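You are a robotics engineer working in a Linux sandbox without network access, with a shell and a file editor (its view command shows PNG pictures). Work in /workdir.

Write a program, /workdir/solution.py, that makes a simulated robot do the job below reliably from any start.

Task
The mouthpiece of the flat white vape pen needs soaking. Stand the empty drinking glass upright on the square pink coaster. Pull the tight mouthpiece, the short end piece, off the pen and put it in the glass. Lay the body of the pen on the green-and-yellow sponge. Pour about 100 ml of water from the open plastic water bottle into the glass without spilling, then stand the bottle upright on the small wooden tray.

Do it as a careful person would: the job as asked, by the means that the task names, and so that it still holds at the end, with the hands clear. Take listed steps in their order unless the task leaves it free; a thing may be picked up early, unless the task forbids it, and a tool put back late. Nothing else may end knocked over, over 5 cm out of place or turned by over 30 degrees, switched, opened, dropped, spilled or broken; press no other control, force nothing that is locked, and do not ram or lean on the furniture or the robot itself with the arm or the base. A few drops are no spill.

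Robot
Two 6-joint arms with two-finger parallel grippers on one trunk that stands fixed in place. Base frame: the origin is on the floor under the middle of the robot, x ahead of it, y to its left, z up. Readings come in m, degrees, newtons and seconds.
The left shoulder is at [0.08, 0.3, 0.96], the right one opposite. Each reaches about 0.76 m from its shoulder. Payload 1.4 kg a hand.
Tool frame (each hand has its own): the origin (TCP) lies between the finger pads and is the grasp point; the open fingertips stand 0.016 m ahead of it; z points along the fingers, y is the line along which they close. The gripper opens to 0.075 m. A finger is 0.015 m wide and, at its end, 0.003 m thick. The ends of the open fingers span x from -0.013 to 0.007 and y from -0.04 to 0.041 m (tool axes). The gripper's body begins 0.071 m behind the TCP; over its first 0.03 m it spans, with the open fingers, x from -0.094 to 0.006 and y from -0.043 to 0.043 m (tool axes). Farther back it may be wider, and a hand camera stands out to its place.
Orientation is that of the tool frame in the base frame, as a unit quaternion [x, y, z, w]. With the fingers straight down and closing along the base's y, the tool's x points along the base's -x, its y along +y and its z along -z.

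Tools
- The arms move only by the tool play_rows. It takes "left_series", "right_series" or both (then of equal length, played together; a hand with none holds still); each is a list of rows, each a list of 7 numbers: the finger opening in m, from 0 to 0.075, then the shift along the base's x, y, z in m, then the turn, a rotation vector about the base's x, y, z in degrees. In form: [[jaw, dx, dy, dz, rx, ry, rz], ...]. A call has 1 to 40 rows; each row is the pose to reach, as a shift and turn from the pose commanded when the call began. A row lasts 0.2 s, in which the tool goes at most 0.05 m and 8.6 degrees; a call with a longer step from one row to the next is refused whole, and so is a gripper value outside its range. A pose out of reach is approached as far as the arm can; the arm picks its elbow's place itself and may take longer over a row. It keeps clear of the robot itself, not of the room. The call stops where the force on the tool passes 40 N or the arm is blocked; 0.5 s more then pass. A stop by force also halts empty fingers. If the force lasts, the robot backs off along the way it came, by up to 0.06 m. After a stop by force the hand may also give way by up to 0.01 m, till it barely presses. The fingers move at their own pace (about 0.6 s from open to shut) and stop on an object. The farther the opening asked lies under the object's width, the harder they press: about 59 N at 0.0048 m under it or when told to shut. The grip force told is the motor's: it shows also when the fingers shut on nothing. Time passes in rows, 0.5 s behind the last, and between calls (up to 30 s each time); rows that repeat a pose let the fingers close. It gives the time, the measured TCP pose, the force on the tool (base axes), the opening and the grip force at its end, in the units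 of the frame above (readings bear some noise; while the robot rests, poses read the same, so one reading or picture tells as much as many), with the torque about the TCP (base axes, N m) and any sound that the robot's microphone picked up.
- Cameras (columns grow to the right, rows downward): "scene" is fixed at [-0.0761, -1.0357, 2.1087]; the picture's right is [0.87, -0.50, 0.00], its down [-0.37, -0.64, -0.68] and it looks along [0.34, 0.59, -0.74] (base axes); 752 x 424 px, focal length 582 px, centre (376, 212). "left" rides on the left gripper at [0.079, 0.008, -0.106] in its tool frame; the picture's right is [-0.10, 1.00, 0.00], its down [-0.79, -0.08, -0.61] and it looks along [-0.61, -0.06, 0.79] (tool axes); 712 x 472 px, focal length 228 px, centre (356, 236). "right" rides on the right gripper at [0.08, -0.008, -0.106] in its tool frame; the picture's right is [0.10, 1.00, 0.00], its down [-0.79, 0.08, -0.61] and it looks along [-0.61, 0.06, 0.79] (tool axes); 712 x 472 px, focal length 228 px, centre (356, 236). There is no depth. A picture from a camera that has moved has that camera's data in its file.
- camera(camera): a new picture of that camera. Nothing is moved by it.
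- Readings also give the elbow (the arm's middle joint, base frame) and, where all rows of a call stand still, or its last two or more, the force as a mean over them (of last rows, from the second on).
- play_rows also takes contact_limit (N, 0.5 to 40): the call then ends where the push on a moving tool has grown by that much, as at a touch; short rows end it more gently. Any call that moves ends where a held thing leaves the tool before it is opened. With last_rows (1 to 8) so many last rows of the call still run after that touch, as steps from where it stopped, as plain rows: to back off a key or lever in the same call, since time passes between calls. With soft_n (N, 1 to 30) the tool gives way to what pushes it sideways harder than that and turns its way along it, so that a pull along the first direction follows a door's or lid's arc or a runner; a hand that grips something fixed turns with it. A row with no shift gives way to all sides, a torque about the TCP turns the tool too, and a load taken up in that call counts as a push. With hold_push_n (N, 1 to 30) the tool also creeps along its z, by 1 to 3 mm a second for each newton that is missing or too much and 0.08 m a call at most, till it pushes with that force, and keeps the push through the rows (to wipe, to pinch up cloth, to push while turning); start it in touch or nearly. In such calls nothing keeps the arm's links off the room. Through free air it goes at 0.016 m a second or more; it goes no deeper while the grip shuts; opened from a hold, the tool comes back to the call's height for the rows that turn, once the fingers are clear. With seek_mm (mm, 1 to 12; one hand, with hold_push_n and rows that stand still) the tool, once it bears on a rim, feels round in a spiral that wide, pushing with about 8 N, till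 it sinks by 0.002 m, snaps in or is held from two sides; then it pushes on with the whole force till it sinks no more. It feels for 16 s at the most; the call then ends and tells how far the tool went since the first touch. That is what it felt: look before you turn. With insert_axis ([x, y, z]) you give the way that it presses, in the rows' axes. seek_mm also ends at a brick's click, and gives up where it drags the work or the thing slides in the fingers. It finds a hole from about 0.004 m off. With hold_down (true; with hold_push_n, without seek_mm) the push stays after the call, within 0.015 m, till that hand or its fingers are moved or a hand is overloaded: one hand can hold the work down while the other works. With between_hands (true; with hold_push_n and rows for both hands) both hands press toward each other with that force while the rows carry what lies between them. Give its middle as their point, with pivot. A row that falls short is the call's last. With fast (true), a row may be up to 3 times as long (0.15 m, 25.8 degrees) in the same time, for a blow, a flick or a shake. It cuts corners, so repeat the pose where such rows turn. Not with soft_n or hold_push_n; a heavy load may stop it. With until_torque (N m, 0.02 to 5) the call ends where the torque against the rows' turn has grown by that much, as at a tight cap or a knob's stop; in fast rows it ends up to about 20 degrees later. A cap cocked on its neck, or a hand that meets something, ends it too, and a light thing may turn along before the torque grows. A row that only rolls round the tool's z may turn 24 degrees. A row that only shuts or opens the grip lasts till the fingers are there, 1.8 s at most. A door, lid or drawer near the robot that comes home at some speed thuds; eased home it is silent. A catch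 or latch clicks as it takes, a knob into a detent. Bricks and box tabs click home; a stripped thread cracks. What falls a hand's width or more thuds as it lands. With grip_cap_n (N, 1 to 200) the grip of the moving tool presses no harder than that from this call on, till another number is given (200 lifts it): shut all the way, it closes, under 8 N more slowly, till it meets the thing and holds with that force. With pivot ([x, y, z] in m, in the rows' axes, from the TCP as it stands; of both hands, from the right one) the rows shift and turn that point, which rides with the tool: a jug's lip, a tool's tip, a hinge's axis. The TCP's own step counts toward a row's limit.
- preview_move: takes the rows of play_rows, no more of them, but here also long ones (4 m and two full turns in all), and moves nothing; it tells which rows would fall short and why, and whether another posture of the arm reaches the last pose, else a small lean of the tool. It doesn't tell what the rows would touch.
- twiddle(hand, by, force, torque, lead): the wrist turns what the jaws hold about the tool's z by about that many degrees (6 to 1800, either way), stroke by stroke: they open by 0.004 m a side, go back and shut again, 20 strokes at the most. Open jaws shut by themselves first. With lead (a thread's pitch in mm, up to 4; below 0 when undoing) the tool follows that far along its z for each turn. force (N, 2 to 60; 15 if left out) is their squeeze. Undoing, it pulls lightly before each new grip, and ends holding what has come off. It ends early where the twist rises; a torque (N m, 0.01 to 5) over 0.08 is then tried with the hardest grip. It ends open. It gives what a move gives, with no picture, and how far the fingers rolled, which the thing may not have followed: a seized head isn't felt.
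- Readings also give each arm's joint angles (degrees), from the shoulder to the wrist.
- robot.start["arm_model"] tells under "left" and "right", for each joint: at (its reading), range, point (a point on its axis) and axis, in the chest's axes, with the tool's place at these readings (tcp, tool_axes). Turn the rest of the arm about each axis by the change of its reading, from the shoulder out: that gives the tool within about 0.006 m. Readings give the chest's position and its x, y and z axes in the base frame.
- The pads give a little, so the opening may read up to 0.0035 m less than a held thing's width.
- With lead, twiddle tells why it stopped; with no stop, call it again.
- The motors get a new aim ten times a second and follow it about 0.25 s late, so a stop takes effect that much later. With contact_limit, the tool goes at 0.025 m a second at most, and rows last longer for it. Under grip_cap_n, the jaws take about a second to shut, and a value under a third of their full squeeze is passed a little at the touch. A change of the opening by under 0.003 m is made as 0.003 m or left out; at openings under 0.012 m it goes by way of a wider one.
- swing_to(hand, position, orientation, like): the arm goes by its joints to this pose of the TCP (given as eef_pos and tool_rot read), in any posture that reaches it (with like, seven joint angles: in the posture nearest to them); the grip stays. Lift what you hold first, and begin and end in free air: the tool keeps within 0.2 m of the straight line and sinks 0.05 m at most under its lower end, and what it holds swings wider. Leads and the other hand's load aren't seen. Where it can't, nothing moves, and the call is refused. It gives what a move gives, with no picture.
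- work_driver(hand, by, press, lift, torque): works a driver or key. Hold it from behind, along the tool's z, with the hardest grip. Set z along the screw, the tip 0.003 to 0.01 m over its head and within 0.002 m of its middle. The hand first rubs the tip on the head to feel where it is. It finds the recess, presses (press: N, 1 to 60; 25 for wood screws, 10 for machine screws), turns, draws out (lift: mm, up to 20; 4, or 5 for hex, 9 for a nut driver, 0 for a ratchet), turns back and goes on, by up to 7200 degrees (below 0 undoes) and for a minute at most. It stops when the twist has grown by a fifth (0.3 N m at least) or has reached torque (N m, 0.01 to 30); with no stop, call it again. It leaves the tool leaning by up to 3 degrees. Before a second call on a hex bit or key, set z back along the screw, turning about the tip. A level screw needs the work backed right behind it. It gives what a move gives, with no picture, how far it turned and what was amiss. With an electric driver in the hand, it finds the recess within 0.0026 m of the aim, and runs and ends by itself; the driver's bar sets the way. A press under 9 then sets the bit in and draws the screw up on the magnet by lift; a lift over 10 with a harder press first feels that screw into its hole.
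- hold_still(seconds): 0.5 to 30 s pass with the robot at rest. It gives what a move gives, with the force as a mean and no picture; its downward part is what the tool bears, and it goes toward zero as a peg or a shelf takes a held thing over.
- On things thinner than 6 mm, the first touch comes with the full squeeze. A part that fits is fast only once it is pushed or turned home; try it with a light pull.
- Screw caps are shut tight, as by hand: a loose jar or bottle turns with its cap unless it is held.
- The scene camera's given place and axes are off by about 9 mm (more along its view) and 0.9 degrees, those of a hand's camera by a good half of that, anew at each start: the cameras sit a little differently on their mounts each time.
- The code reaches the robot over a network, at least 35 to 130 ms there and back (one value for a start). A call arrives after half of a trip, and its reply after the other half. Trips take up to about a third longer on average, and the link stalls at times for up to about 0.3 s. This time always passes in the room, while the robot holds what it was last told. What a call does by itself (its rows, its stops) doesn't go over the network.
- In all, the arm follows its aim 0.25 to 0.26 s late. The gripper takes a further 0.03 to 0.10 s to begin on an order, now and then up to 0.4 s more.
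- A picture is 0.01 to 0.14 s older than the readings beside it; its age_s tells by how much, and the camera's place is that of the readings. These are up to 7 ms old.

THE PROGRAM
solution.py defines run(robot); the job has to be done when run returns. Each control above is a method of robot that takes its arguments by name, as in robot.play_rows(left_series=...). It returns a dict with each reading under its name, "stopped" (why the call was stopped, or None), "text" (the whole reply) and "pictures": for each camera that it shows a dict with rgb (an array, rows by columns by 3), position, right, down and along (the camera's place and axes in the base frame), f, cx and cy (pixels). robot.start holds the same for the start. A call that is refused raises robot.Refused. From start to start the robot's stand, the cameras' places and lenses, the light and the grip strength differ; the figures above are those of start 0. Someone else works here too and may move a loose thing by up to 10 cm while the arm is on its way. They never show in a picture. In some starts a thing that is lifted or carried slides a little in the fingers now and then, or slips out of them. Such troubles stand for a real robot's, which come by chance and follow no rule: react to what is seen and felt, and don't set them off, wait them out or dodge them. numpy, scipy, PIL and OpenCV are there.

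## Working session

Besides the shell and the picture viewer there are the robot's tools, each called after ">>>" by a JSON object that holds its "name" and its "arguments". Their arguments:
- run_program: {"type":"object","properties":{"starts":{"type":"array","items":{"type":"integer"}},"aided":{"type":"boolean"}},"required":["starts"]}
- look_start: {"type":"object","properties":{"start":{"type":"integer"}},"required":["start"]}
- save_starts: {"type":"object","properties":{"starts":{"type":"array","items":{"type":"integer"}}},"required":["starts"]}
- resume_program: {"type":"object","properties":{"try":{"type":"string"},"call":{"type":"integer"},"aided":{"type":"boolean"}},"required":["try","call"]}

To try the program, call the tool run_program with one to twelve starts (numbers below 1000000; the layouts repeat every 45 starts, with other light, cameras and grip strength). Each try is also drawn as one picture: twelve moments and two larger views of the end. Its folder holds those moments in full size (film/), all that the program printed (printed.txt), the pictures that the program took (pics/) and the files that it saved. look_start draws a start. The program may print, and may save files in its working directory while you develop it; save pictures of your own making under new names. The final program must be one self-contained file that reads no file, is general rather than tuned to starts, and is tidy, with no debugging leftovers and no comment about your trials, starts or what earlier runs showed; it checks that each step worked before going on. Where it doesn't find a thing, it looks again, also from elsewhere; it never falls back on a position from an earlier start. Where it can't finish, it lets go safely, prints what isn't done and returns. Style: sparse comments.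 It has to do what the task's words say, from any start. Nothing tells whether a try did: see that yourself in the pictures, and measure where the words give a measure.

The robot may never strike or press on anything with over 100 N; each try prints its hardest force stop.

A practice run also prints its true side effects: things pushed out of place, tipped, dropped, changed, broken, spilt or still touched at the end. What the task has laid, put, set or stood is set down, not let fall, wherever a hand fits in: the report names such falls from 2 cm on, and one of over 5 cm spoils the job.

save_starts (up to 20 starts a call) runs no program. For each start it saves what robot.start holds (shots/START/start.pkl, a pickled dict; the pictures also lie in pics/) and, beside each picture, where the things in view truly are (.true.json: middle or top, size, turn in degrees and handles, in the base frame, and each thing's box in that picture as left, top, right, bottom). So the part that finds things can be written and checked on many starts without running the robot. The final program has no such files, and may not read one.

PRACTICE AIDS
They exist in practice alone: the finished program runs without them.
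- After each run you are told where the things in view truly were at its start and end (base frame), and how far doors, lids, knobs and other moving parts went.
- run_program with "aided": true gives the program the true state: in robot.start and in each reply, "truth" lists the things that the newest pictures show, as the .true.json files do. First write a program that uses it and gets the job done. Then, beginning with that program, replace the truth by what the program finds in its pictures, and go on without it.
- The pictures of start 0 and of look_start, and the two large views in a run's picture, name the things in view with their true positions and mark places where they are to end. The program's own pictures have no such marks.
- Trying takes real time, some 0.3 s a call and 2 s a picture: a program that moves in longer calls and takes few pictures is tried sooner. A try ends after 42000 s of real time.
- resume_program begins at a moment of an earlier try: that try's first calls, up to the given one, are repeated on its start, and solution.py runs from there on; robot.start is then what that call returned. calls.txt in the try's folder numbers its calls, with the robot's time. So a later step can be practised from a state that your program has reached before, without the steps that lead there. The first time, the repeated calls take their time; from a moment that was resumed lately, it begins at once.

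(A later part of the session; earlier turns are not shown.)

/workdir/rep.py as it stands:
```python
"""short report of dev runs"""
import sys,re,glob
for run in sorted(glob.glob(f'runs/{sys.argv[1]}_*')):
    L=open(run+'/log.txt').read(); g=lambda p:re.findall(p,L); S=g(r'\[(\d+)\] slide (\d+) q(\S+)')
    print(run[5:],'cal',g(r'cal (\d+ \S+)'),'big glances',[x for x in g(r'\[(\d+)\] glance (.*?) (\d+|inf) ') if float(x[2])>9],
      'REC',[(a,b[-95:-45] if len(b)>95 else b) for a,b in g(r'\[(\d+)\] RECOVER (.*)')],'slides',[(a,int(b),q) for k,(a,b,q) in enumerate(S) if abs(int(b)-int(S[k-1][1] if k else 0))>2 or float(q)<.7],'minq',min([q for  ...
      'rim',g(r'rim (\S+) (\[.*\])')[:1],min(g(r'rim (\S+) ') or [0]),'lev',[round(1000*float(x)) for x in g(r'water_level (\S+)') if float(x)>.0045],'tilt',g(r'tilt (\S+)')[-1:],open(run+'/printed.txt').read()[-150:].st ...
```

>>> {"name": "run_program", "arguments": {"starts": [2,8,14,6], "aided": true}}

```text
start 2: the program ran to its end; ended at 344 s after 280 calls; force stops 0; side effects: none; picture: runs/019_start2/film.png
truly, at the start (base frame, m): drinking glass middle [0.48, -0.17, 0.796], turned -90.0 degrees; coaster middle [0.61, -0.05, 0.752], turned -90.0 degrees; vape pen middle [0.459, 0.332, 0.756], turned 68.0 degrees; vape mouthpiece middle [0.509, 0.312, 0.756], turned 68.0 degrees; sponge middle [0.45, -0.04, 0.766]; water bottle middle [0.62, -0.21, 0.856], turned -90.0 degrees; wooden tray middle [0.48, -0.3, 0.756], turned 0.0 degrees; end of the coiled cable middle [0.396, 0.418, 0.756], turned -79.0 degrees; studio headphones middle [0.482, 0.145, 0.792], turned -66.0 degrees; headphone cable middle [0.393, 0.35, 0.655]; B5 piano key middle [0.655, 0.356, 0.792], turned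 to -0.0 degrees (shut 0.0, open 3.0); C6 piano key middle [0.664, 0.335, 0.792], turned to -0.0 degrees (shut 0.0, open 3.0); A5 piano key middle [0.656, 0.381, 0.792], turned to -0.0 degrees (shut 0.0, open 3.0); G5 piano key middle [0.657, 0.407, 0.792], turned to -0.0 degrees (shut 0.0, open 3.0); F5 piano key middle [0.657, 0.432, 0.792], turned to -0.0 degrees (shut 0.0, open 3.0); A sharp 5 piano key middle [0.692, 0.366, 0.798], turned to -0.0 degrees (shut 0.0, open 3.0)
truly, at the end (base frame, m): drinking glass middle [0.612, -0.05, 0.8], turned -88.0 degrees; coaster middle [0.61, -0.05, 0.752], turned -90.0 degrees; vape pen middle [0.452, -0.031, 0.788], turned -11.0 degrees; sponge middle [0.45, -0.04, 0.766]; water bottle middle [0.475, -0.299, 0.86], turned -100.0 degrees; wooden tray middle [0.48, -0.3, 0.756], turned 0.0 degrees; studio headphones middle [0.482, 0.145, 0.792], turned -66.0 degrees; end of the coiled cable middle [0.396, 0.418, 0.756], turned -79.0 degrees; headphone cable middle [0.393, 0.35, 0.655]; B5 piano key middle [0.655, 0.356, 0.792], turned to -0.0 degrees (shut 0.0, open 3.0); C6 piano key middle [0.664, 0.335, 0.792], turned to -0.0 degrees (shut 0.0, open 3.0); A5 piano key middle [0.656, 0.381, 0.792], turned to -0.0 degrees (shut 0.0, open 3.0); G5 piano key middle [0.657, 0.407, 0.792], turned to -0.0 degrees (shut 0.0, open 3.0); F5 piano key middle [0.657, 0.432, 0.792], turned to -0.0 degrees (shut 0.0, open 3.0); A sharp 5 piano key middle [0.692, 0.366, 0.798], turned to -0.0 degrees (shut 0.0, open 3.0); E5 piano key middle [0.659, 0.451, 0.792], turned to -0.0 degrees (shut 0.0, open 3.0)
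truly, parts that move: B5 piano key turns from 0 (shut) to 3 (open) degrees: -0 at the start, -0 to -0 on the way, -0 at the end; C6 piano key turns from 0 (shut) to 3 (open) degrees: -0 at the start, -0 to -0 on the way, -0 at the end; A5 piano key turns from 0 (shut) to 3 (open) degrees: -0 at the start, -0 to -0 on the way, -0 at the end; G5 piano key turns from 0 (shut) to 3 (open) degrees: -0 at the start, -0 to -0 on the way, -0 at the end; F5 piano key turns from 0 (shut) to 3 (open) degrees: -0 at the start, -0 to -0 on the way, -0 at the end; A sharp 5 piano key turns from 0 (shut) to 3 (open) degrees: -0 at the start, -0 to -0 on the way, -0 at the end; E5 piano key turns from 0 (shut) to 3 (open) degrees: -0 at the start, -0 to -0 on the way, -0 at the end; D5 piano key turns from 0 (shut) to 3 (open) degrees: -0 at the start, -0 to -0 on the way, -0 at the end

start 8: the program ran to its end; ended at 268 s after 211 calls; force stops 0; side effects: none; picture: runs/019_start8/film.png
truly, at the start (base frame, m): drinking glass middle [0.53, -0.27, 0.796], turned -90.0 degrees; coaster middle [0.66, -0.15, 0.752], turned -90.0 degrees; vape pen middle [0.509, 0.232, 0.756], turned 68.0 degrees; vape mouthpiece middle [0.559, 0.212, 0.756], turned 68.0 degrees; sponge middle [0.5, -0.14, 0.766]; water bottle middle [0.67, -0.31, 0.856], turned -90.0 degrees; wooden tray middle [0.53, -0.4, 0.756], turned 0.0 degrees; end of the coiled cable middle [0.446, 0.318, 0.756], turned -79.0 degrees; headphone cable middle [0.443, 0.25, 0.655]; studio headphones middle [0.532, 0.045, 0.792], turned -66.0 degrees; computer mouse middle [0.554, 0.513, 0.763], turned -89.0 degrees; chequered mouse pad middle [0.584, 0.472, 0.751], turned -91.0 degrees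; A5 piano key middle [0.706, 0.281, 0.792], turned to -0.0 degrees (shut 0.0, open 3.0); G5 piano key middle [0.707, 0.307, 0.792], turned to -0.0 degrees (shut 0.0, open 3.0); B5 piano key middle [0.705, 0.256, 0.792], turned to -0.0 degrees (shut 0.0, open 3.0); F5 piano key middle [0.707, 0.332, 0.792], turned to -0.0 degrees (shut 0.0, open 3.0)
truly, at the end (base frame, m): drinking glass middle [0.457, -0.272, 0.796], turned -104.0 degrees; coaster middle [0.66, -0.15, 0.752], turned -90.0 degrees; vape pen middle [0.509, 0.232, 0.756], turned 68.0 degrees; vape mouthpiece middle [0.559, 0.212, 0.756], turned 68.0 degrees; sponge middle [0.5, -0.14, 0.766]; water bottle middle [0.67, -0.31, 0.856], turned -90.0 degrees; wooden tray middle [0.53, -0.4, 0.756], turned 0.0 degrees; end of the coiled cable middle [0.446, 0.318, 0.756], turned -79.0 degrees; studio headphones middle [0.532, 0.045, 0.792], turned -66.0 degrees; headphone cable middle [0.443, 0.25, 0.655]; computer mouse middle [0.554, 0.513, 0.763], turned -89.0 degrees; chequered mouse pad middle [0.584, 0.472, 0.751], turned -91.0 degrees; menu mouse button middle [0.587, 0.5, 0.764], slid to -0.0 (shut 0.0, open 0.001); B5 piano key middle [0.705, 0.256, 0.792], turned to -0.0 degrees (shut 0.0, open 3.0); A5 piano key middle [0.706, 0.281, 0.792], turned to -0.0 degrees (shut 0.0, open 3.0); G5 piano key middle [0.707, 0.307, 0.792], turned to -0.0 degrees (shut 0.0, open 3.0)
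truly, parts that move: A5 piano key turns from 0 (shut) to 3 (open) degrees: -0 at the start, -0 to -0 on the way, -0 at the end; G5 piano key turns from 0 (shut) to 3 (open) degrees: -0 at the start, -0 to -0 on the way, -0 at the end; B5 piano key turns from 0 (shut) to 3 (open) degrees: -0 at the start, -0 to -0 on the way, -0 at the end; F5 piano key turns from 0 (shut) to 3 (open) degrees: -0 at the start, -0 to -0 on the way, -0 at the end; menu mouse button slides from 0 (shut) to 1 (open) mm: -0 at the start, -0 to -0 on the way, -0 at the end; main mouse button slides from 0 (shut) to 1 (open) mm: -0 at the start, -0 to -0 on the way, -0 at the end; B4 piano key turns from 0 (shut) to 3 (open) degrees: -0 at the start, -0 to -0 on the way, -0 at the end; C5 piano key turns from 0 (shut) to 3 (open) degrees: -0 at the start, -0 to -0 on the way, -0 at the end
Not done: standing the glass on the coaster, putting the mouthpiece in the glass, laying the pen's body on the sponge, pouring the water, standing the bottle on the tray (the glass has slipped in the fingers)

start 14: the program ran to its end; ended at 266 s after 238 calls; force stops 0; side effects: none; picture: runs/019_start14/film.png
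truly, at the start (base frame, m): drinking glass middle [0.48, -0.17, 0.796], turned -90.0 degrees; coaster middle [0.61, -0.05, 0.752], turned -90.0 degrees; vape pen middle [0.459, 0.332, 0.756], turned 68.0 degrees; vape mouthpiece middle [0.509, 0.312, 0.756], turned 68.0 degrees; sponge middle [0.45, -0.04, 0.766]; water bottle middle [0.62, -0.21, 0.856], turned -90.0 degrees; wooden tray middle [0.48, -0.3, 0.756], turned 0.0 degrees; end of the coiled cable middle [0.396, 0.418, 0.756], turned -79.0 degrees; studio headphones middle [0.482, 0.145, 0.792], turned -66.0 degrees; headphone cable middle [0.393, 0.35, 0.655]; B5 piano key middle [0.655, 0.356, 0.792], turned to -0.0 degrees (shut 0.0, open 3.0); C6 piano key middle [0.664, 0.335, 0.792], turned to -0.0 degrees (shut 0.0, open 3.0); A5 piano key middle [0.656, 0.381, 0.792], turned to -0.0 degrees (shut 0.0, open 3.0); G5 piano key middle [0.657, 0.407, 0.792], turned to -0.0 degrees (shut 0.0, open 3.0); F5 piano key middle [0.657, 0.432, 0.792], turned to -0.0 degrees (shut 0.0, open 3.0); coiled headphone cable middle [0.684, 0.325, 0.758]
truly, at the end (base frame, m): drinking glass middle [0.616, -0.047, 0.8], turned -88.0 degrees; coaster middle [0.61, -0.05, 0.752], turned -90.0 degrees; vape pen middle [0.453, -0.03, 0.788], turned -11.0 degrees; sponge middle [0.45, -0.04, 0.766]; water bottle middle [0.484, -0.3, 0.86], turned -99.0 degrees; wooden tray middle [0.48, -0.3, 0.756], turned 0.0 degrees; studio headphones middle [0.482, 0.145, 0.792], turned -66.0 degrees; headphone cable middle [0.393, 0.35, 0.655]; B5 piano key middle [0.655, 0.356, 0.792], turned to -0.0 degrees (shut 0.0, open 3.0); C6 piano key middle [0.664, 0.335, 0.792], turned to -0.0 degrees (shut 0.0, open 3.0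); A5 piano key middle [0.656, 0.381, 0.792], turned to -0.0 degrees (shut 0.0, open 3.0); G5 piano key middle [0.657, 0.407, 0.792], turned to -0.0 degrees (shut 0.0, open 3.0); F5 piano key middle [0.657, 0.432, 0.792], turned to -0.0 degrees (shut 0.0, open 3.0); A sharp 5 piano key middle [0.692, 0.366, 0.798], turned to -0.0 degrees (shut 0.0, open 3.0); E5 piano key middle [0.659, 0.451, 0.792], turned to -0.0 degrees (shut 0.0, open 3.0); coiled headphone cable middle [0.684, 0.325, 0.758]
truly, parts that move: B5 piano key turns from 0 (shut) to 3 (open) degrees: -0 at the start, -0 to -0 on the way, -0 at the end; C6 piano key turns from 0 (shut) to 3 (open) degrees: -0 at the start, -0 to -0 on the way, -0 at the end; A5 piano key turns from 0 (shut) to 3 (open) degrees: -0 at the start, -0 to -0 on the way, -0 at the end; G5 piano key turns from 0 (shut) to 3 (open) degrees: -0 at the start, -0 to -0 on the way, -0 at the end; F5 piano key turns from 0 (shut) to 3 (open) degrees: -0 at the start, -0 to -0 on the way, -0 at the end; A sharp 5 piano key turns from 0 (shut) to 3 (open) degrees: -0 at the start, -0 to -0 on the way, -0 at the end; E5 piano key turns from 0 (shut) to 3 (open) degrees: -0 at the start, -0 to -0 on the way, -0 at the end; D5 piano key turns from 0 (shut) to 3 (open) degrees: -0 at the start, -0 to -0 on the way, -0 at the end

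start 6: the program ran to its end; ended at 341 s after 284 calls; force stops 0; side effects: none; picture: runs/019_start6/film.png
truly, at the start (base frame, m): drinking glass middle [0.48, -0.17, 0.796], turned -90.0 degrees; coaster middle [0.61, -0.05, 0.752], turned -90.0 degrees; vape pen middle [0.459, 0.332, 0.756], turned 68.0 degrees; vape mouthpiece middle [0.509, 0.312, 0.756], turned 68.0 degrees; sponge middle [0.45, -0.04, 0.766]; water bottle middle [0.62, -0.21, 0.856], turned -90.0 degrees; wooden tray middle [0.48, -0.3, 0.756], turned 0.0 degrees; end of the coiled cable middle [0.396, 0.418, 0.756], turned -79.0 degrees; studio headphones middle [0.482, 0.145, 0.792], turned -66.0 degrees; headphone cable middle [0.393, 0.35, 0.655]; B5 piano key middle [0.655, 0.356, 0.792], turned to -0.0 degrees (shut 0.0, open 3.0); C6 piano key middle [0.664, 0.335, 0.792], turned to -0.0 degrees (shut 0.0, open 3.0); A5 piano key middle [0.656, 0.381, 0.792], turned to -0.0 degrees (shut 0.0, open 3.0); G5 piano key middle [0.657, 0.407, 0.792], turned to -0.0 degrees (shut 0.0, open 3.0); F5 piano key middle [0.657, 0.432, 0.792], turned to -0.0 degrees (shut 0.0, open 3.0); coiled headphone cable middle [0.684, 0.325, 0.758]
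truly, at the end (base frame, m): drinking glass middle [0.609, -0.05, 0.8], turned -101.0 degrees; coaster middle [0.61, -0.05, 0.752], turned -90.0 degrees; vape pen middle [0.451, -0.033, 0.788], turned -10.0 degrees; sponge middle [0.45, -0.04, 0.766]; water bottle middle [0.484, -0.299, 0.86], turned -99.0 degrees; wooden tray middle [0.48, -0.3, 0.756], turned 0.0 degrees; studio headphones middle [0.482, 0.145, 0.792], turned -66.0 degrees; end of the coiled cable middle [0.396, 0.418, 0.756], turned -79.0 degrees; headphone cable middle [0.393, 0.35, 0.655]; B5 piano key middle [0.655, 0.356, 0.792], turned to -0.0 degrees (shut 0.0, open 3.0); C6 piano key middle [0.664, 0.335, 0.792], turned to -0.0 degrees (shut 0.0, open 3.0); A5 piano key middle [0.656, 0.381, 0.792], turned to -0.0 degrees (shut 0.0, open 3.0); G5 piano key middle [0.657, 0.407, 0.792], turned to -0.0 degrees (shut 0.0, open 3.0); F5 piano key middle [0.657, 0.432, 0.792], turned to -0.0 degrees (shut 0.0, open 3.0); A sharp 5 piano key middle [0.692, 0.366, 0.798], turned to -0.0 degrees (shut 0.0, open 3.0); E5 piano key middle [0.659, 0.451, 0.792], turned to -0.0 degrees (shut 0.0, open 3.0)
truly, parts that move: B5 piano key turns from 0 (shut) to 3 (open) degrees: -0 at the start, -0 to -0 on the way, -0 at the end; C6 piano key turns from 0 (shut) to 3 (open) degrees: -0 at the start, -0 to -0 on the way, -0 at the end; A5 piano key turns from 0 (shut) to 3 (open) degrees: -0 at the start, -0 to -0 on the way, -0 at the end; G5 piano key turns from 0 (shut) to 3 (open) degrees: -0 at the start, -0 to -0 on the way, -0 at the end; F5 piano key turns from 0 (shut) to 3 (open) degrees: -0 at the start, -0 to -0 on the way, -0 at the end; E5 piano key turns from 0 (shut) to 3 (open) degrees: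 -0 at the start, -0 to -0 on the way, -0 at the end; D5 piano key turns from 0 (shut) to 3 (open) degrees: -0 at the start, -0 to -0 on the way, -0 at the end; C5 piano key turns from 0 (shut) to 3 (open) degrees: -0 at the start, -0 to -0 on the way, -0 at the end
```

```bash
cd /workdir && python rep.py 019 2>&1 | head -120; wc -l p*_*.py
```

```text
019_start14 cal ['397 0.27'] big glances [('119', 'bottle', '23'), ('121', 'bottle', '12')] REC [] slides [] minq 0.71 pull ['18'] white ['0.1852'] sponge ['0.0'] rim [('0.3', '[ 0.6  0.9 -0.6]')] 0.29 lev [12, 20, 20, 26, 28, 32, 28, 38, 40] tilt ['87.6'] 
019_start2 cal ['325 0.27'] big glances [('100', 'sponge', '90'), ('111', 'sponge', '87'), ('122', 'sponge', '90'), ('146', 'bottle', 'inf'), ('154', 'bottle', 'inf'), ('278', 'bottle', '26')] REC [] slides [('39', 0, '0.67'), ('47', 0, '0.68')] minq 0.67 pull ['12'] white ['0.108'] sponge ['0.0'] rim [('0.35', '[-0.8 -1.2  0.4]')] 0.33 lev [20, 24, 32, 36, 38, 38, 41, 42] tilt ['84.6'] 
019_start6 cal ['270 0.28'] big glances [('53', 'glass', '45')] REC [('50', 'the glass has slipped in the fingers'), ('78', 'the glass has slipped in the fingers')] slides [('43', 11, '0.67'), ('45', 16, '0.59'), ('68', 21, '0.58'), ('89', 1, '0.83'), ('95', 4, '0.61'), ('97', 0, '0.89')] minq 0.58 pull ['12'] white ['0.3395'] sponge ['0.0001'] rim [('0.33', '[-1.4 -2.1  0. ]')] 0.33 lev [12, 20, 20, 26, 30, 30, 31, 39, 42] tilt ['90.6'] 
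019_start8 cal ['249 0.27'] big glances [('52', 'glass', '18'), ('74', 'glass', '14'), ('95', 'glass', '21'), ('117', 'glass', '16'), ('139', 'glass', '15')] REC [('49', 'the glass has slipped in the fingers'), ('71', 'the glass has slipped in the fingers'), ('92', 'the glass has slipped in the fingers'), ('114', 'the glass has slipped in the fingers'), ('136', 'the glass has slipped in the fingers'), ('156', 'the glass has slipped in the fingers'), ('173', 'the glass has slipped in the fingers'), ('191', 'the glass has slipped in the fingers')] slides [('39', 30, '0.61'), ('61', 28, '0.62'), ('104', 27, '0.68'), ('126', 27, '0.64'), ('148', 54, '0.48'), ('166', 13, '0.43'), ('184', 0, '0.52'), ('202', 3, '0.54')] minq 0.43 pull [] white [] sponge [] rim [] 0 lev [] tilt [] uthpiece in the glass, laying the pen's body on the sponge, pouring the water, standing the bottle on the tray (the glass has slipped in the fingers)
  187 p1_core.py
   73 p2_rig.py
  195 p3_calib.py
  244 p4_find.py
  293 p5_cell.py
  350 p6_job.py
 1342 total
```

```bash
cd /workdir && cat p5_cell.py p6_job.py
```

```text
# ---------------------------------------------------------------- moving among the things

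# Poses for the survey, left hand then right: x, y, z, yaw, pitch, roll. Both hands visit the two in the middle.
SURVEY = [((0.36, 0.30, 1.02, 0, 15, 0), (0.36, -0.30, 1.02, 0, 15, 0)),
          ((0.48, 0.42, 1.02, 15, 30, 35), (0.48, 0.00, 1.04, 0, 40, 0)),
          ((0.32, 0.38, 1.06, -15, 25, -30), (0.38, 0.00, 1.02, 0, 20, 0)),
          ((0.40, 0.30, 0.96, -15, 8, 0), (0.44, -0.14, 1.02, 20, 25, 25)),
          ((0.52, 0.28, 1.06, -15, 50, 0), (0.52, -0.28, 1.06, 15, 50, 0)),
          ((0.48, 0.00, 1.04, 0, 40, 0), (0.48, -0.42, 1.02, -15, 30, -35)),
          ((0.38, 0.00, 1.02, 0, 20, 0), (0.32, -0.38, 1.06, 15, 25, 30)),
          ((0.28, 0.16, 1.02, -20, 8, 20), (0.28, -0.16, 1.02, 20, 8, -20)),
          ((0.42, 0.24, 1.00, -35, 22, 0), (0.42, -0.28, 1.02, 35, 22, 0))]
ASTRAY = 0.03


def hand_balls(opening):
    """Balls (x, y, z, radius in tool axes) that cover the hand and its camera."""
    edges = [[(2, 1, 13, 4), (1, 3, -12, 5), (-4, 11, -46, 11)], [(-5, 1, 13, 4), (-24, 3, -13, 5), (-55, 8, -41, 9), (-85, 10, -54, 11)]]
    finger = [ball for edge in edges for a, b in zip(edge, edge[1:]) for ball in np.linspace(a, b, 4)]
    balls = [(x, side * (500 * opening + y), z, r) for x, y, z, r in finger for side in (1, -1)]
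    balls += [(x, y, -80, 19) for x in (-78, -45, -10) for y in (-32, 0, 32)]
    balls += [(-45, 0, z, 40) for z in (-120, -160, -200)] + [(80, 0, -106, 22), (40, 0, -130, 20)]
    return np.array(balls) / 1000


def backed(T, distance):
    return shifted(T, -distance * T[:3, 2])


class Load:
    """What a hand holds: its pose in the tool's axes, balls that cover it, and a pose in which it could be set down."""

    def __init__(self, thing, hold, balls, width, refuge):
        self.thing, self.hold, self.balls, self.width, self.refuge = thing, hold, balls, width, refuge
        self.mark, self.play, self.slipped = None, 0, False


def cover(arm, opening):
    if not arm.load:
        return hand_balls(opening)
    return np.vstack([hand_balls(opening), np.c_[apply(arm.load.hold, arm.load.balls[:, :3]), arm.load.balls[:, 3]]])


class Cell:
    """Knows where the things are, and takes the hands to them."""

    def __init__(self, robot):
        self.rig = Rig(robot)
        self.left, self.right = self.rig.arms
        self.where = {}

    def other(self, arm):
        return self.right if arm is self.left else self.left

    def survey(self):
        views = [self.rig.look(arm) for arm in self.rig.arms]
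        for pair in SURVEY:
            self.rig.move({arm: pose(p[:3], facing(*p[3:])) for arm, p in zip(self.rig.arms, pair)})
            views += [self.rig.look(arm) for arm in self.rig.arms]
        points, error = calibrate(self.rig.arms, views)
        self.table = table_height(points)
        self.clutter = dark_clutter(views, self.table)
        for thing in THINGS:
            place = thing.find(views, [0.58, 0, self.table], [0.25, 0.55])
            if place is not None:
                self.where[thing] = place
                if thing.height > 0.02:
                    self.clutter = self.clutter[np.linalg.norm(self.clutter - place[:3, 3], axis=1) > 0.07]
        return views, error

    def obstacles(self, arm, skip):
        other = self.other(arm)
        balls = cover(other, other.opening)
        shell = (balls[:, None, :3] + balls[:, None, 3:] * np.vstack([np.eye(3), -np.eye(3)])).reshape(-1, 3)
        return cKDTree(np.vstack([self.clutter] + [apply(other.pose, shell)] * (other not in skip)
                                 + [apply(T, thing.bulk) for thing, T in self.where.items() if thing not in skip]))

    def room(self, tree, balls, poses):
        """For each pose, how far the balls stay from all else; what rides at the fingers may come down to the table."""
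        centres = np.array([apply(T, balls[:, :3]) for T in poses])
        above = np.where((balls[:, 2] < -0.06) & (np.abs(balls[:, 0]) > 0.005), centres[..., 2] - self.table, 1)
        return (np.minimum(tree.query(centres, distance_upper_bound=0.1)[0], above) - balls[:, 3]).min(1)

    def choose(self, arm, options, opening, skip=(), wanted=0.02):
        """The first of the options (lists of poses) that leaves the hand and the joints room, or else the roomiest."""
        tree, balls = self.obstacles(arm, skip), cover(arm, opening)
        best, chosen = 0, None
        for option in options:
            merit = min(1, (self.room(tree, balls, option).min() + 0.004) / wanted)
            if merit > best:
                merit = min(merit, arm.slack(*option) / 8)
            if merit > best:
                best, chosen = merit + 0.03, option
            if best >= 1:
                break
        if chosen is None:
            raise Failed(f'the {arm.name} hand has no room or reach')
        return chosen

    def travel(self, arm, goal, skip=(), speed=0.12):
        """Go to a pose by the shortest way that keeps clear; a load is carried low if it can be."""
        tree, balls = self.obstacles(arm, skip), cover(arm, max(arm.opening, arm.jaw))
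        start, ahead = arm.pose, level(arm.bearing(goal[:3, 3]))
        ends = self.room(tree, balls, [start, goal]) - 0.003
        detours = [up * Z - back * ahead + aside * np.cross(Z, ahead) for up in (0, 0.03, 0.06, 0.1, 0.15, 0.2)
                   for back in (0, 0.06, 0.12) for aside in (0, 0.03, -0.03, 0.06, -0.06)]
        routes = [route for d in sorted(detours, key=lambda d: np.linalg.norm(d) + bool(arm.load) * d[2])
                  for route in ([shifted(blend(start, goal, 0.5), d)], [shifted(start, d), shifted(goal, d)])]
        best, chosen = -np.inf, None
        for route in routes:
            stops = [start, *route, goal]
            poses = [blend(A, B, share) for A, B in zip(stops, stops[1:]) for share in np.linspace(0, 1, 12)]
            wanted = np.min([[0.25 * speed] * len(poses)] + [[end + 0.25 * gap(T, E)[0] for T in poses]
                                                     for end, E in zip(ends, (start, goal))], 0)
            merit = (self.room(tree, balls, poses) - wanted).min()
            if merit > best + 0.002 and arm.slack(*poses[5::6]) > 0:
                best, chosen = merit, route
            if best >= -0.002:
                break
        if best < -0.028:
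            raise Failed(f'the {arm.name} hand finds no free way')
        if arm.load and arm.load.mark:
            self.carry(arm, chosen + [goal])
        else:
            self.go(arm, chosen + [goal], speed=speed)

    def carry(self, arm, route):
        """Move a load in short stages, making up for its slides after each."""
        stops = [T @ arm.load.hold for T in [arm.pose] + route]
        for start, goal in zip(stops, stops[1:]):
            stages = 1 + int(max(np.divide(gap(start, goal), (0.04, 16))))
            for stage in range(1, stages + 1):
                self.go(arm, blend(start, goal, stage / stages) @ inv(arm.load.hold), speed=0.06)
                self.follow(arm)

    def follow(self, arm):
        """See how the load now sits in the fingers; one that has slid far has to be taken anew."""
        load = arm.load
        hold, slide, quality = load.mark.find(self.look(arm))
        if quality > 0.55:
            load.hold = hold
        if not load.slipped and (quality <= 0.55 or slide > load.play):
            load.slipped = True
            raise Retry(f'the {load.thing.name} has slipped in the fingers')

    def lift(self, arm, mark, play, height, weight):
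        """Lift a load, noting first how it looks in the hand."""
        arm.load.mark, arm.load.play = Mark(*mark, self.look(arm), arm.load.hold), play
        self.go(arm, [arm.pose, shifted(arm.pose, height * Z)], speed=0.05, pushes={arm: weight * Z})
        self.follow(arm)

    def go(self, arm, route, exact=False, **options):
        """Move through free air; a stop or a lost load calls for a new attempt."""
        stop = self.rig.settle(arm, route, **options) if exact else self.rig.move({arm: route}, **options)
        if stop or self.lost(arm):
            raise Retry(f'the {arm.name} arm was stopped: {stop or "its load is gone"}')

    def look(self, arm):
        """A picture; where it is bright, there is no black clutter near by."""
        view = self.rig.look(arm)
        if not arm.load:
            bright = cv2.erode(np.uint8(view.shade > -0.9) & view.free, np.ones((7, 7), np.uint8))
            columns, rows = np.clip(view.project(self.clutter), 0, np.array(bright.shape[::-1]) - 1).astype(int).T
            far = np.linalg.norm(self.clutter - view.camera[:3, 3], axis=1) > 0.25
            self.clutter = self.clutter[far | (bright[rows, columns] == 0)]
        return view

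    def glance(self, arm, thing):
        """Look at a thing, and note its place unless it is far from the last one; gives how far it is from that."""
        old, view = self.where[thing], self.look(arm)
        place = thing.find([view], old[:3, 3], [0.12, 0.12], old)
        if place is None:
            return np.inf
        if thing is BOTTLE:
            closer, quality = LABEL.fit([view], seen_along(view, place))
            place = closer if quality > 0.25 else place
        if thing.moved(old, place) < ASTRAY:
            self.where[thing] = place
        return thing.moved(old, place)

    def stays(self, arm, thing):
        """Whether a thing is still where it was; if not, its new place is noted."""
        known = self.where[thing]
        if self.glance(arm, thing) >= ASTRAY:
            self.search(arm, thing)
        if thing.moved(known, self.where[thing]) < 0.013:
            self.where[thing] = known
        return self.where[thing] is known

    def face(self, arm, spot, distances, pitches, swings, wanted):
        """Take the hand to where its camera looks down on a spot."""
        aims = ([backed(pose(spot + 0.002 * (pitch - 20) * Z, facing(arm.bearing(spot) + swing, pitch)), far)]
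                for far in distances for pitch in pitches for swing in swings)
        self.travel(arm, self.choose(arm, aims, arm.opening, wanted=wanted)[0])

    def search(self, arm, thing):
        """Look for a thing from several sides: round its last place first, then all over this arm's part of the table."""
        if arm.load and not self.other(arm).load:
            self.search(self.other(arm), thing)
            return self.park(self.other(arm))
        spots = [self.where[thing][:3, 3]] if thing in self.where else []
        spots += [np.array([0.55, arm.side * y, self.table]) for y in (0.25, 0.05, 0.42)]
        for spot in spots:
            views = []
            for swing, rise in ((-30, 0), (30, 0), (0, 0.04)):
                self.face(arm, spot + 0.6 * thing.height * Z, rise + np.array([0.16, 0.2, 0.25, 0.32]), (20, 30, 40, 50),
                          (swing, swing / 2), 0.07)
                views.append(self.look(arm))
            place = thing.find(views, spot, [0.18, 0.18])
            if place is not None:
                self.where[thing] = place
                return None
        raise Failed(f'the {thing.name} is not to be seen')

    def approach(self, arm, thing, plan, skip=(), speed=0.12):
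        """Go through the planned poses, looking at each; start anew if the thing has moved. Gives the last pose."""
        for attempt in range(6):
            if thing not in self.where:
                self.search(arm, thing)
            try:
                *stations, last = plan()
            except Failed:
                if attempt > 1:
                    raise
                self.search(arm, thing)
                continue
            planned = self.where[thing][:3, 3]
            for number, station in enumerate(stations):
                station = shifted(station, self.where[thing][:3, 3] - planned)
                if number:
                    self.go(arm, station, speed=0.08)
                else:
                    self.travel(arm, station, skip, speed)
                shift = self.glance(arm, thing)
                if shift >= ASTRAY:
                    self.search(arm, thing)
                if shift > 0.014:
                    break
            else:
                return shifted(last, self.where[thing][:3, 3] - planned)
        raise Failed(f'the {thing.name} does not stay in sight')

    def lower(self, arm, goal):
        """Go down to about a pose, until something bears the hand or its load."""
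        self.go(arm, shifted(goal, 0.008 * Z), exact=True, speed=0.06)
        for depth in (0.002, 0.006, 0.01, 0.014):
            self.go(arm, shifted(goal, -depth * Z), speed=0.02)
            if arm.pose[2, 3] > goal[2, 3] - depth + 0.0035:
                break

    def take(self, arm, load, force=200):
        """Shut the fingers, and check by their opening that they hold the thing."""
        jaw = arm.jaw
        self.rig.grip(arm, 0, force)
        if not 0.6 * load.width < arm.opening < load.width + 0.005:
            self.rig.grip(arm, jaw)
            self.rig.move({arm: backed(arm.pose, 0.08)}, speed=0.06)
            raise Retry(f'the fingers missed the {load.thing.name}')
        arm.load = load
        self.where.pop(load.thing, None)

    def lost(self, arm):
        return arm.load is not None and arm.opening < 0.5 * arm.load.width

    def release(self, arm, jaw, height):
        """Let go of a load that now rests at this height."""
        if arm.push.any():
            self.rig.move({arm: arm.pose}, pushes={arm: np.zeros(3)})
        place = arm.pose @ arm.load.hold
        self.where[arm.load.thing] = pose(np.r_[place[:2, 3], height], turn(Z, heading(place[:3, 0])))
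        self.rig.grip(arm, jaw)
        arm.load = None

    def put_back(self, arm):
        """Set a load down: where it is, if it has slipped and has room there, or else where it came from."""
        load = arm.load
        now = arm.pose @ load.hold
        place = pose(np.r_[now[:2, 3], self.table], matrix(np.cross(now[:3, 2], Z) / np.sinc(lean(now) / 180)) @ now[:3, :3])
        room = self.room(self.obstacles(arm, [COASTER]), cover(arm, arm.opening), [place @ inv(load.hold)])[0]
        if not load.slipped or (room < 0 and now[2, 3] > self.table + 0.016):
            place = load.refuge
            self.travel(arm, shifted(place @ inv(load.hold), 0.025 * Z), speed=0.06)
        self.lower(arm, place @ inv(load.hold))
        self.release(arm, min(load.width + 0.025, OPEN), place[2, 3])
        self.retreat(arm)

    def retreat(self, arm):
        self.go(arm, [shifted(backed(arm.pose, 0.03), 0.025 * Z), shifted(backed(arm.pose, 0.11), 0.015 * Z)], speed=0.05)

    def park(self, arm):
        self.travel(arm, pose([0.33, 0.26 * arm.side, self.table + 0.27], facing(0, 18)))


# ---------------------------------------------------------------- the job

SWINGS = (0, 15, -15, 30, -30, 45, -45, 60, -60)
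MAT = 0.004  # height of the coaster's top and of the tray's floor
< truncated lines 300-340 >
...wing, side in itertools.product((30, 36, 42, 48, 54), SWINGS[:5], (1, -1)):
                grip = pose([-0.005, side * 0.038, -0.012], turn(X, -4 * side) @ facing(0, pitch))
                there = pose(coaster + 0.04 * Z, turn(Z, arm.bearing(coaster))) @ grip
                grasp = pose(rim, turn(Z, arm.bearing(rim) + swing)) @ grip
                yield [there, backed(grasp, 0.13), shifted(backed(grasp, 0.03), 0.025 * Z), grasp]

        if COASTER not in self.where:
            self.search(arm, COASTER)
        self.rig.grip(arm, 0.04)
        self.go(arm, self.approach(arm, GLASS, lambda: self.choose(arm, grasps(), 0.04, [GLASS])[1:]), exact=True, speed=0.06)
        hold = self.in_hand(GLASS)
        self.take(arm, Load(GLASS, hold, round_balls([0.035, 0.055], glass_radius), 0.005, arm.pose @ hold), 45)
        self.lift(arm, RIM_MARK, 0.013, 0.025, 2.5)

    def pick_bottle(self):
        """Grip it gently round its middle."""
        arm = self.right

        def grasps():
            foot = self.where[BOTTLE][:3, 3]
            for pitch, swing in itertools.product((72, 66, 60), SWINGS):
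                grasp = pose(foot, turn(Z, arm.bearing(foot) + swing)) @ pose([0.006, 0, 0.092], facing(0, pitch))
                yield [backed(grasp, 0.15), backed(grasp, 0.08), grasp]

        self.rig.grip(arm, OPEN)
        grasp = self.approach(arm, BOTTLE, lambda: self.choose(arm, grasps(), OPEN, [BOTTLE]))
        self.go(arm, backed(grasp, 0.06), exact=True, speed=0.05)
        self.go(arm, grasp, speed=0.05)
        hold = self.in_hand(BOTTLE)
        hold[1, 3] = 0
        self.take(arm, Load(BOTTLE, hold, round_balls(np.r_[0.03:0.2:0.015], bottle_radius), 0.06, arm.pose @ hold), BOTTLE_GRIP)
        self.lift(arm, LABEL_MARK, 0.02, 0.028, 3.3)

    def over(self, base, height):
        """The right hand's poses with its round load upright over the middle of a base, and on it."""
        arm, middle = self.right, np.r_[self.where[base][:2, 3], self.table + MAT]
        upright = pose(middle) @ inv(arm.load.hold)
        goals = (spun(upright, middle, arm.bearing(middle) + swing - heading(np.cross(upright[:3, 1], Z))) for swing in SWINGS)
        return self.choose(arm, ([shifted(goal, height * Z), goal] for goal in goals), arm.opening, [base])

    def check_stands(self, thing, base, within):
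        if self.glance(self.right, thing) >= ASTRAY:
            self.search(self.right, thing)
        if thing.moved(self.where[base], self.where[thing]) > within:
            raise Retry(f'the {thing.name} stands off the {base.name}')

    def glass_on_coaster(self):
        arm = self.right
        if not arm.load:
            self.pick_glass()
        self.approach(arm, COASTER, lambda: self.over(COASTER, 0.022), [COASTER], 0.06)
        self.lower(arm, self.over(COASTER, 0.022)[1])
        self.release(arm, 0.03, self.table + MAT)
        self.retreat(arm)
        self.check_stands(GLASS, COASTER, 0.022)

    def bottle_on_tray(self):
        """The bottle hides the tray from its own hand's camera, so the left one checks that the tray is still there."""
        arm = self.right
        if TRAY not in self.where:
            if arm.load:
                self.put_back(arm)
            self.search(arm, TRAY)
        if not arm.load:
            self.pick_bottle()
        self.travel(arm, self.over(TRAY, 0.03)[0], [TRAY], 0.06)
        self.face(self.left, self.where[TRAY][:3, 3], (0.2, 0.24, 0.28, 0.32), (35, 45, 55), (0, 12, -12), 0.05)
        if not self.stays(self.left, TRAY):
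            raise Retry('the tray has been moved')
        self.follow(arm)
        self.lower(arm, self.over(TRAY, 0.03)[1])
        self.release(arm, OPEN, self.table + MAT)
        self.retreat(arm)
        self.check_stands(BOTTLE, TRAY, 0.025)

    # ------------------------------------------------------------ pen

    def pick_pen(self, thing):
        """Grip the body by its narrow sides, the fingers leaning toward the mouthpiece's end."""
        arm = self.left

        def grasps():
            for pitch, back in itertools.product((38, 30, 20, 8), (0.04, 0.032, 0.05)):
                grasp = self.where[thing] @ pose([-back, 0, 0.017], facing(0, pitch))
                yield [backed(grasp, 0.13), backed(grasp, 0.06), grasp]

        self.rig.grip(arm, 0.04)
        self.lower(arm, self.approach(arm, thing, lambda: self.choose(arm, grasps(), 0.04, [thing])))
        seen = inv(arm.pose) @ self.where[thing]
        hold = pose(seen[:3, 3] * [1, 0, 1], turn(Y, np.degrees(np.arctan2(-seen[2, 0], seen[0, 0]))))
        self.take(arm, Load(thing, hold, flat_balls(-BODY, 0.025 * (thing is PEN)), 0.022, arm.pose @ hold))
        self.go(arm, shifted(arm.pose, 0.035 * Z), speed=0.06)

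    def pull_mouthpiece(self):
        left, right = self.rig.arms
        pen = left.load

        def meetings():
            for height, y in itertools.product((0.19, 0.23, 0.27), (0, 0.05)):
                place = pose([0.46, y, self.table + height], turn(Z, -110) @ turn(Y, -15) @ turn(X, 35))
                yield [left.sprung(place @ inv(pen.hold), -force * place[:3, 0]) for force in (0, 15, 30, 40)]

        holding = self.choose(left, meetings(), left.opening, [right], wanted=0.03)[0]
        self.rig.grip(right, 0.04)
        self.travel(right, backed(holding @ pen.hold @ END_ON, 0.12))
        self.travel(left, holding)
        self.go(right, backed(left.pose @ pen.hold @ END_ON, 0.04), speed=0.08)
        self.look(right)
        self.go(right, left.pose @ pen.hold @ END_ON, exact=True, speed=0.06)
        self.look(left)
        sponge = self.where[SPONGE][:3, 3] if SPONGE in self.where else pen.refuge[:3, 3]
        refuge = pose(sponge + 0.055 * Z, facing(right.bearing(sponge), 35)) @ inv(END_ON)
        self.take(right, Load(MOUTHPIECE, inv(END_ON), np.array([(0.006, y, 0.006, 0.008) for y in (-0.005, 0.005)]), 0.012, refuge))
        axis, held = (left.pose @ pen.hold)[:3, 0], {left: left.pose, right: right.pose}
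        self.rig.heard = ''
        for force in range(3, 52, 3):
            stop = self.rig.move(held, pushes={left: -force * axis, right: force * axis})
            apart = (right.pose - held[right] - left.pose + held[left])[:3, 3] @ axis > 0.015
            if stop or apart:
                break
        log('pull', force, self.rig.heard)
        if stop or apart:
            left.push = right.push = np.zeros(3)
        self.pulled = 'pop' in self.rig.heard or (apart and not self.lost(left) and not self.lost(right))
        if not self.pulled:
            self.rig.move({arm: arm.pose for arm in held}, pushes={arm: np.zeros(3) for arm in held})
            right.load = None
            self.rig.grip(right, 0.04)
            self.go(right, backed(right.pose, 0.1))
            raise Retry('the mouthpiece did not come off')
        left.load = Load(PEN_BODY, pen.hold, flat_balls(-BODY, 0), pen.width, pen.refuge)
        self.go(right, backed(right.pose, 0.03))

    def mouthpiece_in_glass(self):
        arm = self.right

        def dips():
            foot = self.where[GLASS][:3, 3]
            ahead = arm.bearing(foot)
            for height, pitch, out in itertools.product(np.r_[0.04:0.08:0.003], range(20, 48, 4), np.r_[-0.006:0.022:0.002]):
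                dip = pose(foot + out * level(ahead) + height * Z, facing(ahead, pitch))
                above = pose(foot + 0.13 * Z, facing(ahead, 46))
                yield [backed(above, 0.08), above, dip]

        if not self.pulled:
            if not self.left.load:
                self.pick_pen(PEN)
            self.pull_mouthpiece()
        if not arm.load:
            raise Failed('the mouthpiece is lost')
        if self.left.load:
            self.travel(self.left, shifted(self.left.load.refuge @ inv(self.left.load.hold), 0.035 * Z))
        dip = self.approach(arm, GLASS, lambda: self.choose(arm, dips(), 0.018, wanted=0.011))
        self.go(arm, shifted(dip, 0.025 * Z), exact=True, speed=0.05)
        self.go(arm, dip, exact=True, speed=0.03)
        self.release(arm, 0.018, self.table + MAT)
        self.go(arm, [shifted(dip, 0.04 * Z), backed(shifted(dip, 0.07 * Z), 0.05)], speed=0.05)
        self.glance(arm, GLASS)
        if holds_mouthpiece(self.look(arm), self.where[GLASS][:3, 3]) < 0.03:
            raise Retry('the mouthpiece is not seen in the glass')
        self.park(arm)

    def body_on_sponge(self):
        arm = self.left

        def rests():
            sponge = self.where[SPONGE]
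            ahead = arm.bearing(sponge[:3, 3])
            for swing in sorted(SWINGS, key=lambda swing: abs(wrap(ahead + swing - heading(sponge[:3, 0]), 180))):
                rest = pose(sponge[:3, 3] + SPONGE.height * Z, turn(Z, ahead + swing)) @ pose(BODY / 2 * X) @ inv(arm.load.hold)
                yield [backed(shifted(rest, 0.03 * Z), 0.08), shifted(rest, 0.03 * Z), rest]

        if not arm.load:
            self.pick_pen(PEN_BODY)
        self.lower(arm, self.approach(arm, SPONGE, lambda: self.choose(arm, rests(), 0.032, [SPONGE])))
        self.release(arm, 0.032, self.table + SPONGE.height)
        self.go(arm, [shifted(arm.pose, 0.03 * Z), backed(shifted(arm.pose, 0.03 * Z), 0.08)], speed=0.06)
        if lies_on_sponge(self.look(arm), self.where[PEN_BODY], self.where[SPONGE]) > 0.6:
            self.where[PEN_BODY][2, 3] = self.table
            raise Retry("the pen's body is not seen on the sponge")

    # ------------------------------------------------------------ pouring

    def tipped(self, yaw, aside, tilt):
        """The right hand's pose with the bottle tilted toward the glass, its lip just clear of the rim."""
        toward = level(yaw + aside)
        back = np.interp(tilt, [0, 30, 45, 60], [0.1, 0.042, 0.02, 0.016])
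        up = np.interp(tilt, [0, 30, 45, 60, 75, 90], [0.231, 0.218, 0.191, 0.156, 0.133, 0.124])
        lip = self.where[GLASS][:3, 3] - back * toward + up * Z
        return pose(lip, turn(np.cross(Z, toward), tilt) @ turn(Z, yaw)) @ pose(-LIP * Z) @ inv(self.right.load.hold)

    def water_in_glass(self):
        arm = self.right
        if self.filled:
            return
        if self.dry is None:
            self.face(self.left, self.where[GLASS][:3, 3], (0.15, 0.18, 0.22), (45, 38, 30), (0, -15, 15, -30), 0.03)
        if not arm.load:
            self.pick_bottle()
        if self.dry is None and not self.stays(self.left, GLASS):
            self.put_back(arm)
            self.park(self.left)
            self.glass_on_coaster()
            raise Retry('the glass has been moved')
        ahead = arm.bearing(self.where[GLASS][:3, 3])
        ways = [(ahead + swing, aside) for aside in (55, 45, 65) for swing in (-15, 0, -30, 15, -45, 30)]
        options = [[self.tipped(*way, tilt) for tilt in range(0, 106, 15)] for way in ways]
        arc = self.choose(arm, options, arm.opening, wanted=0.012)
        way = next(way for way, option in zip(ways, options) if option is arc)
        self.travel(arm, arc[0], speed=0.06)
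        try:
            self.carry(arm, [self.tipped(*way, tilt) for tilt in (15, 30, 40)])
            self.fill(way)
            self.filled = True
        finally:
            if not self.lost(arm):
                tilts = np.arange(lean(arm.pose @ arm.load.hold) // 15 * 15, 40, -15)
                self.go(arm, [arm.pose] + [self.tipped(*way, tilt) for tilt in tilts], speed=0.06)
                if not arm.load.slipped:
                    self.carry(arm, [self.tipped(*way, tilt) for tilt in (30, 15, 0) if tilt < lean(arm.pose @ arm.load.hold)])

    def gauge(self):
        """The water's height in the glass, by the left camera."""
        view = self.look(self.left)
        glass, quality = GLASS.fit([view], seen_along(view, self.where[GLASS]), (0, 0.5, 0.5, 0, 0, 0))
        log('rim', round(quality, 2), 1000 * (glass - self.where[GLASS])[:3, 3])
        if quality < 0.1:
            self.dry = self.dry if self.wet else None
            raise Retry('the glass is not under the bottle')
        self.dry = self.dry or (view, glass[:3, 3])
        return water_level(view, *self.dry)

    def fill(self, way):
        """Tilt by small steps while the level is watched; pause to read it calm, and top up if need be."""
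        arm, tilt = self.right, 40
        first = water = self.gauge()
        for _ in range(4):
            rise = 0
            if water > FILL - 0.0025:
                return
            while water + 0.7 * rise < FILL:
                if tilt > 110:
                    raise Failed('the bottle gives too little water')
                if rise < 0.0015:
                    self.follow(arm)
                    tilt += 1 if water > first + 0.002 else np.interp(tilt, [45, 75], [5, 2])
                self.go(arm, self.tipped(*way, tilt))
                self.wet |= tilt > 70
                rise = max(self.gauge() - water, 0)
                water += rise
                log('tilt', round(tilt, 1))
            self.go(arm, self.tipped(*way, tilt - 12), spin=40)
            self.rig.wait(1.5)
            water, tilt = self.gauge(), tilt - 1
        raise Failed('the level in the glass stays too low')

    # ------------------------------------------------------------ troubles

    def recover(self, trouble):
        """Look for a load that has left the fingers, and set down one that has slipped in them."""
        for arm in self.rig.arms:
            if self.lost(arm):
                arm.push = np.zeros(3)
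                thing = arm.load.thing
                self.release(arm, min(arm.load.width + 0.025, OPEN), self.table)
                self.retreat(arm)
                self.search(arm, thing)
            elif arm.load and arm.load.slipped:
                self.put_back(arm)

    def attempt(self, step):
        for _ in range(8):
            try:
                return step()
            except Retry as trouble:
                self.recover(trouble)
        return step()

    def withdraw(self):
        """Set down whatever is still held, and take the hands away."""
        for arm in self.rig.arms[::-1]:
            if arm.load and not self.lost(arm):
                self.put_back(arm)
            self.park(arm)


def run(robot):
    job = Job(robot)
    steps = [('looking over the table', job.survey),
             ('standing the glass on the coaster', job.glass_on_coaster),
             ('putting the mouthpiece in the glass', job.mouthpiece_in_glass),
             ("laying the pen's body on the sponge", job.body_on_sponge),
             ('pouring the water', job.water_in_glass),
             ('standing the bottle on the tray', job.bottle_on_tray)]
    try:
        while steps:
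            job.attempt(steps[0][1])
            steps.pop(0)
    except (Failed, robot.Refused) as trouble:
        print(f'Not done: {", ".join(name for name, _ in steps)} ({trouble})')
    try:
        job.withdraw()
    except (Failed, robot.Refused) as trouble:
        print(f'Not done: taking the hands clear ({trouble})')
```

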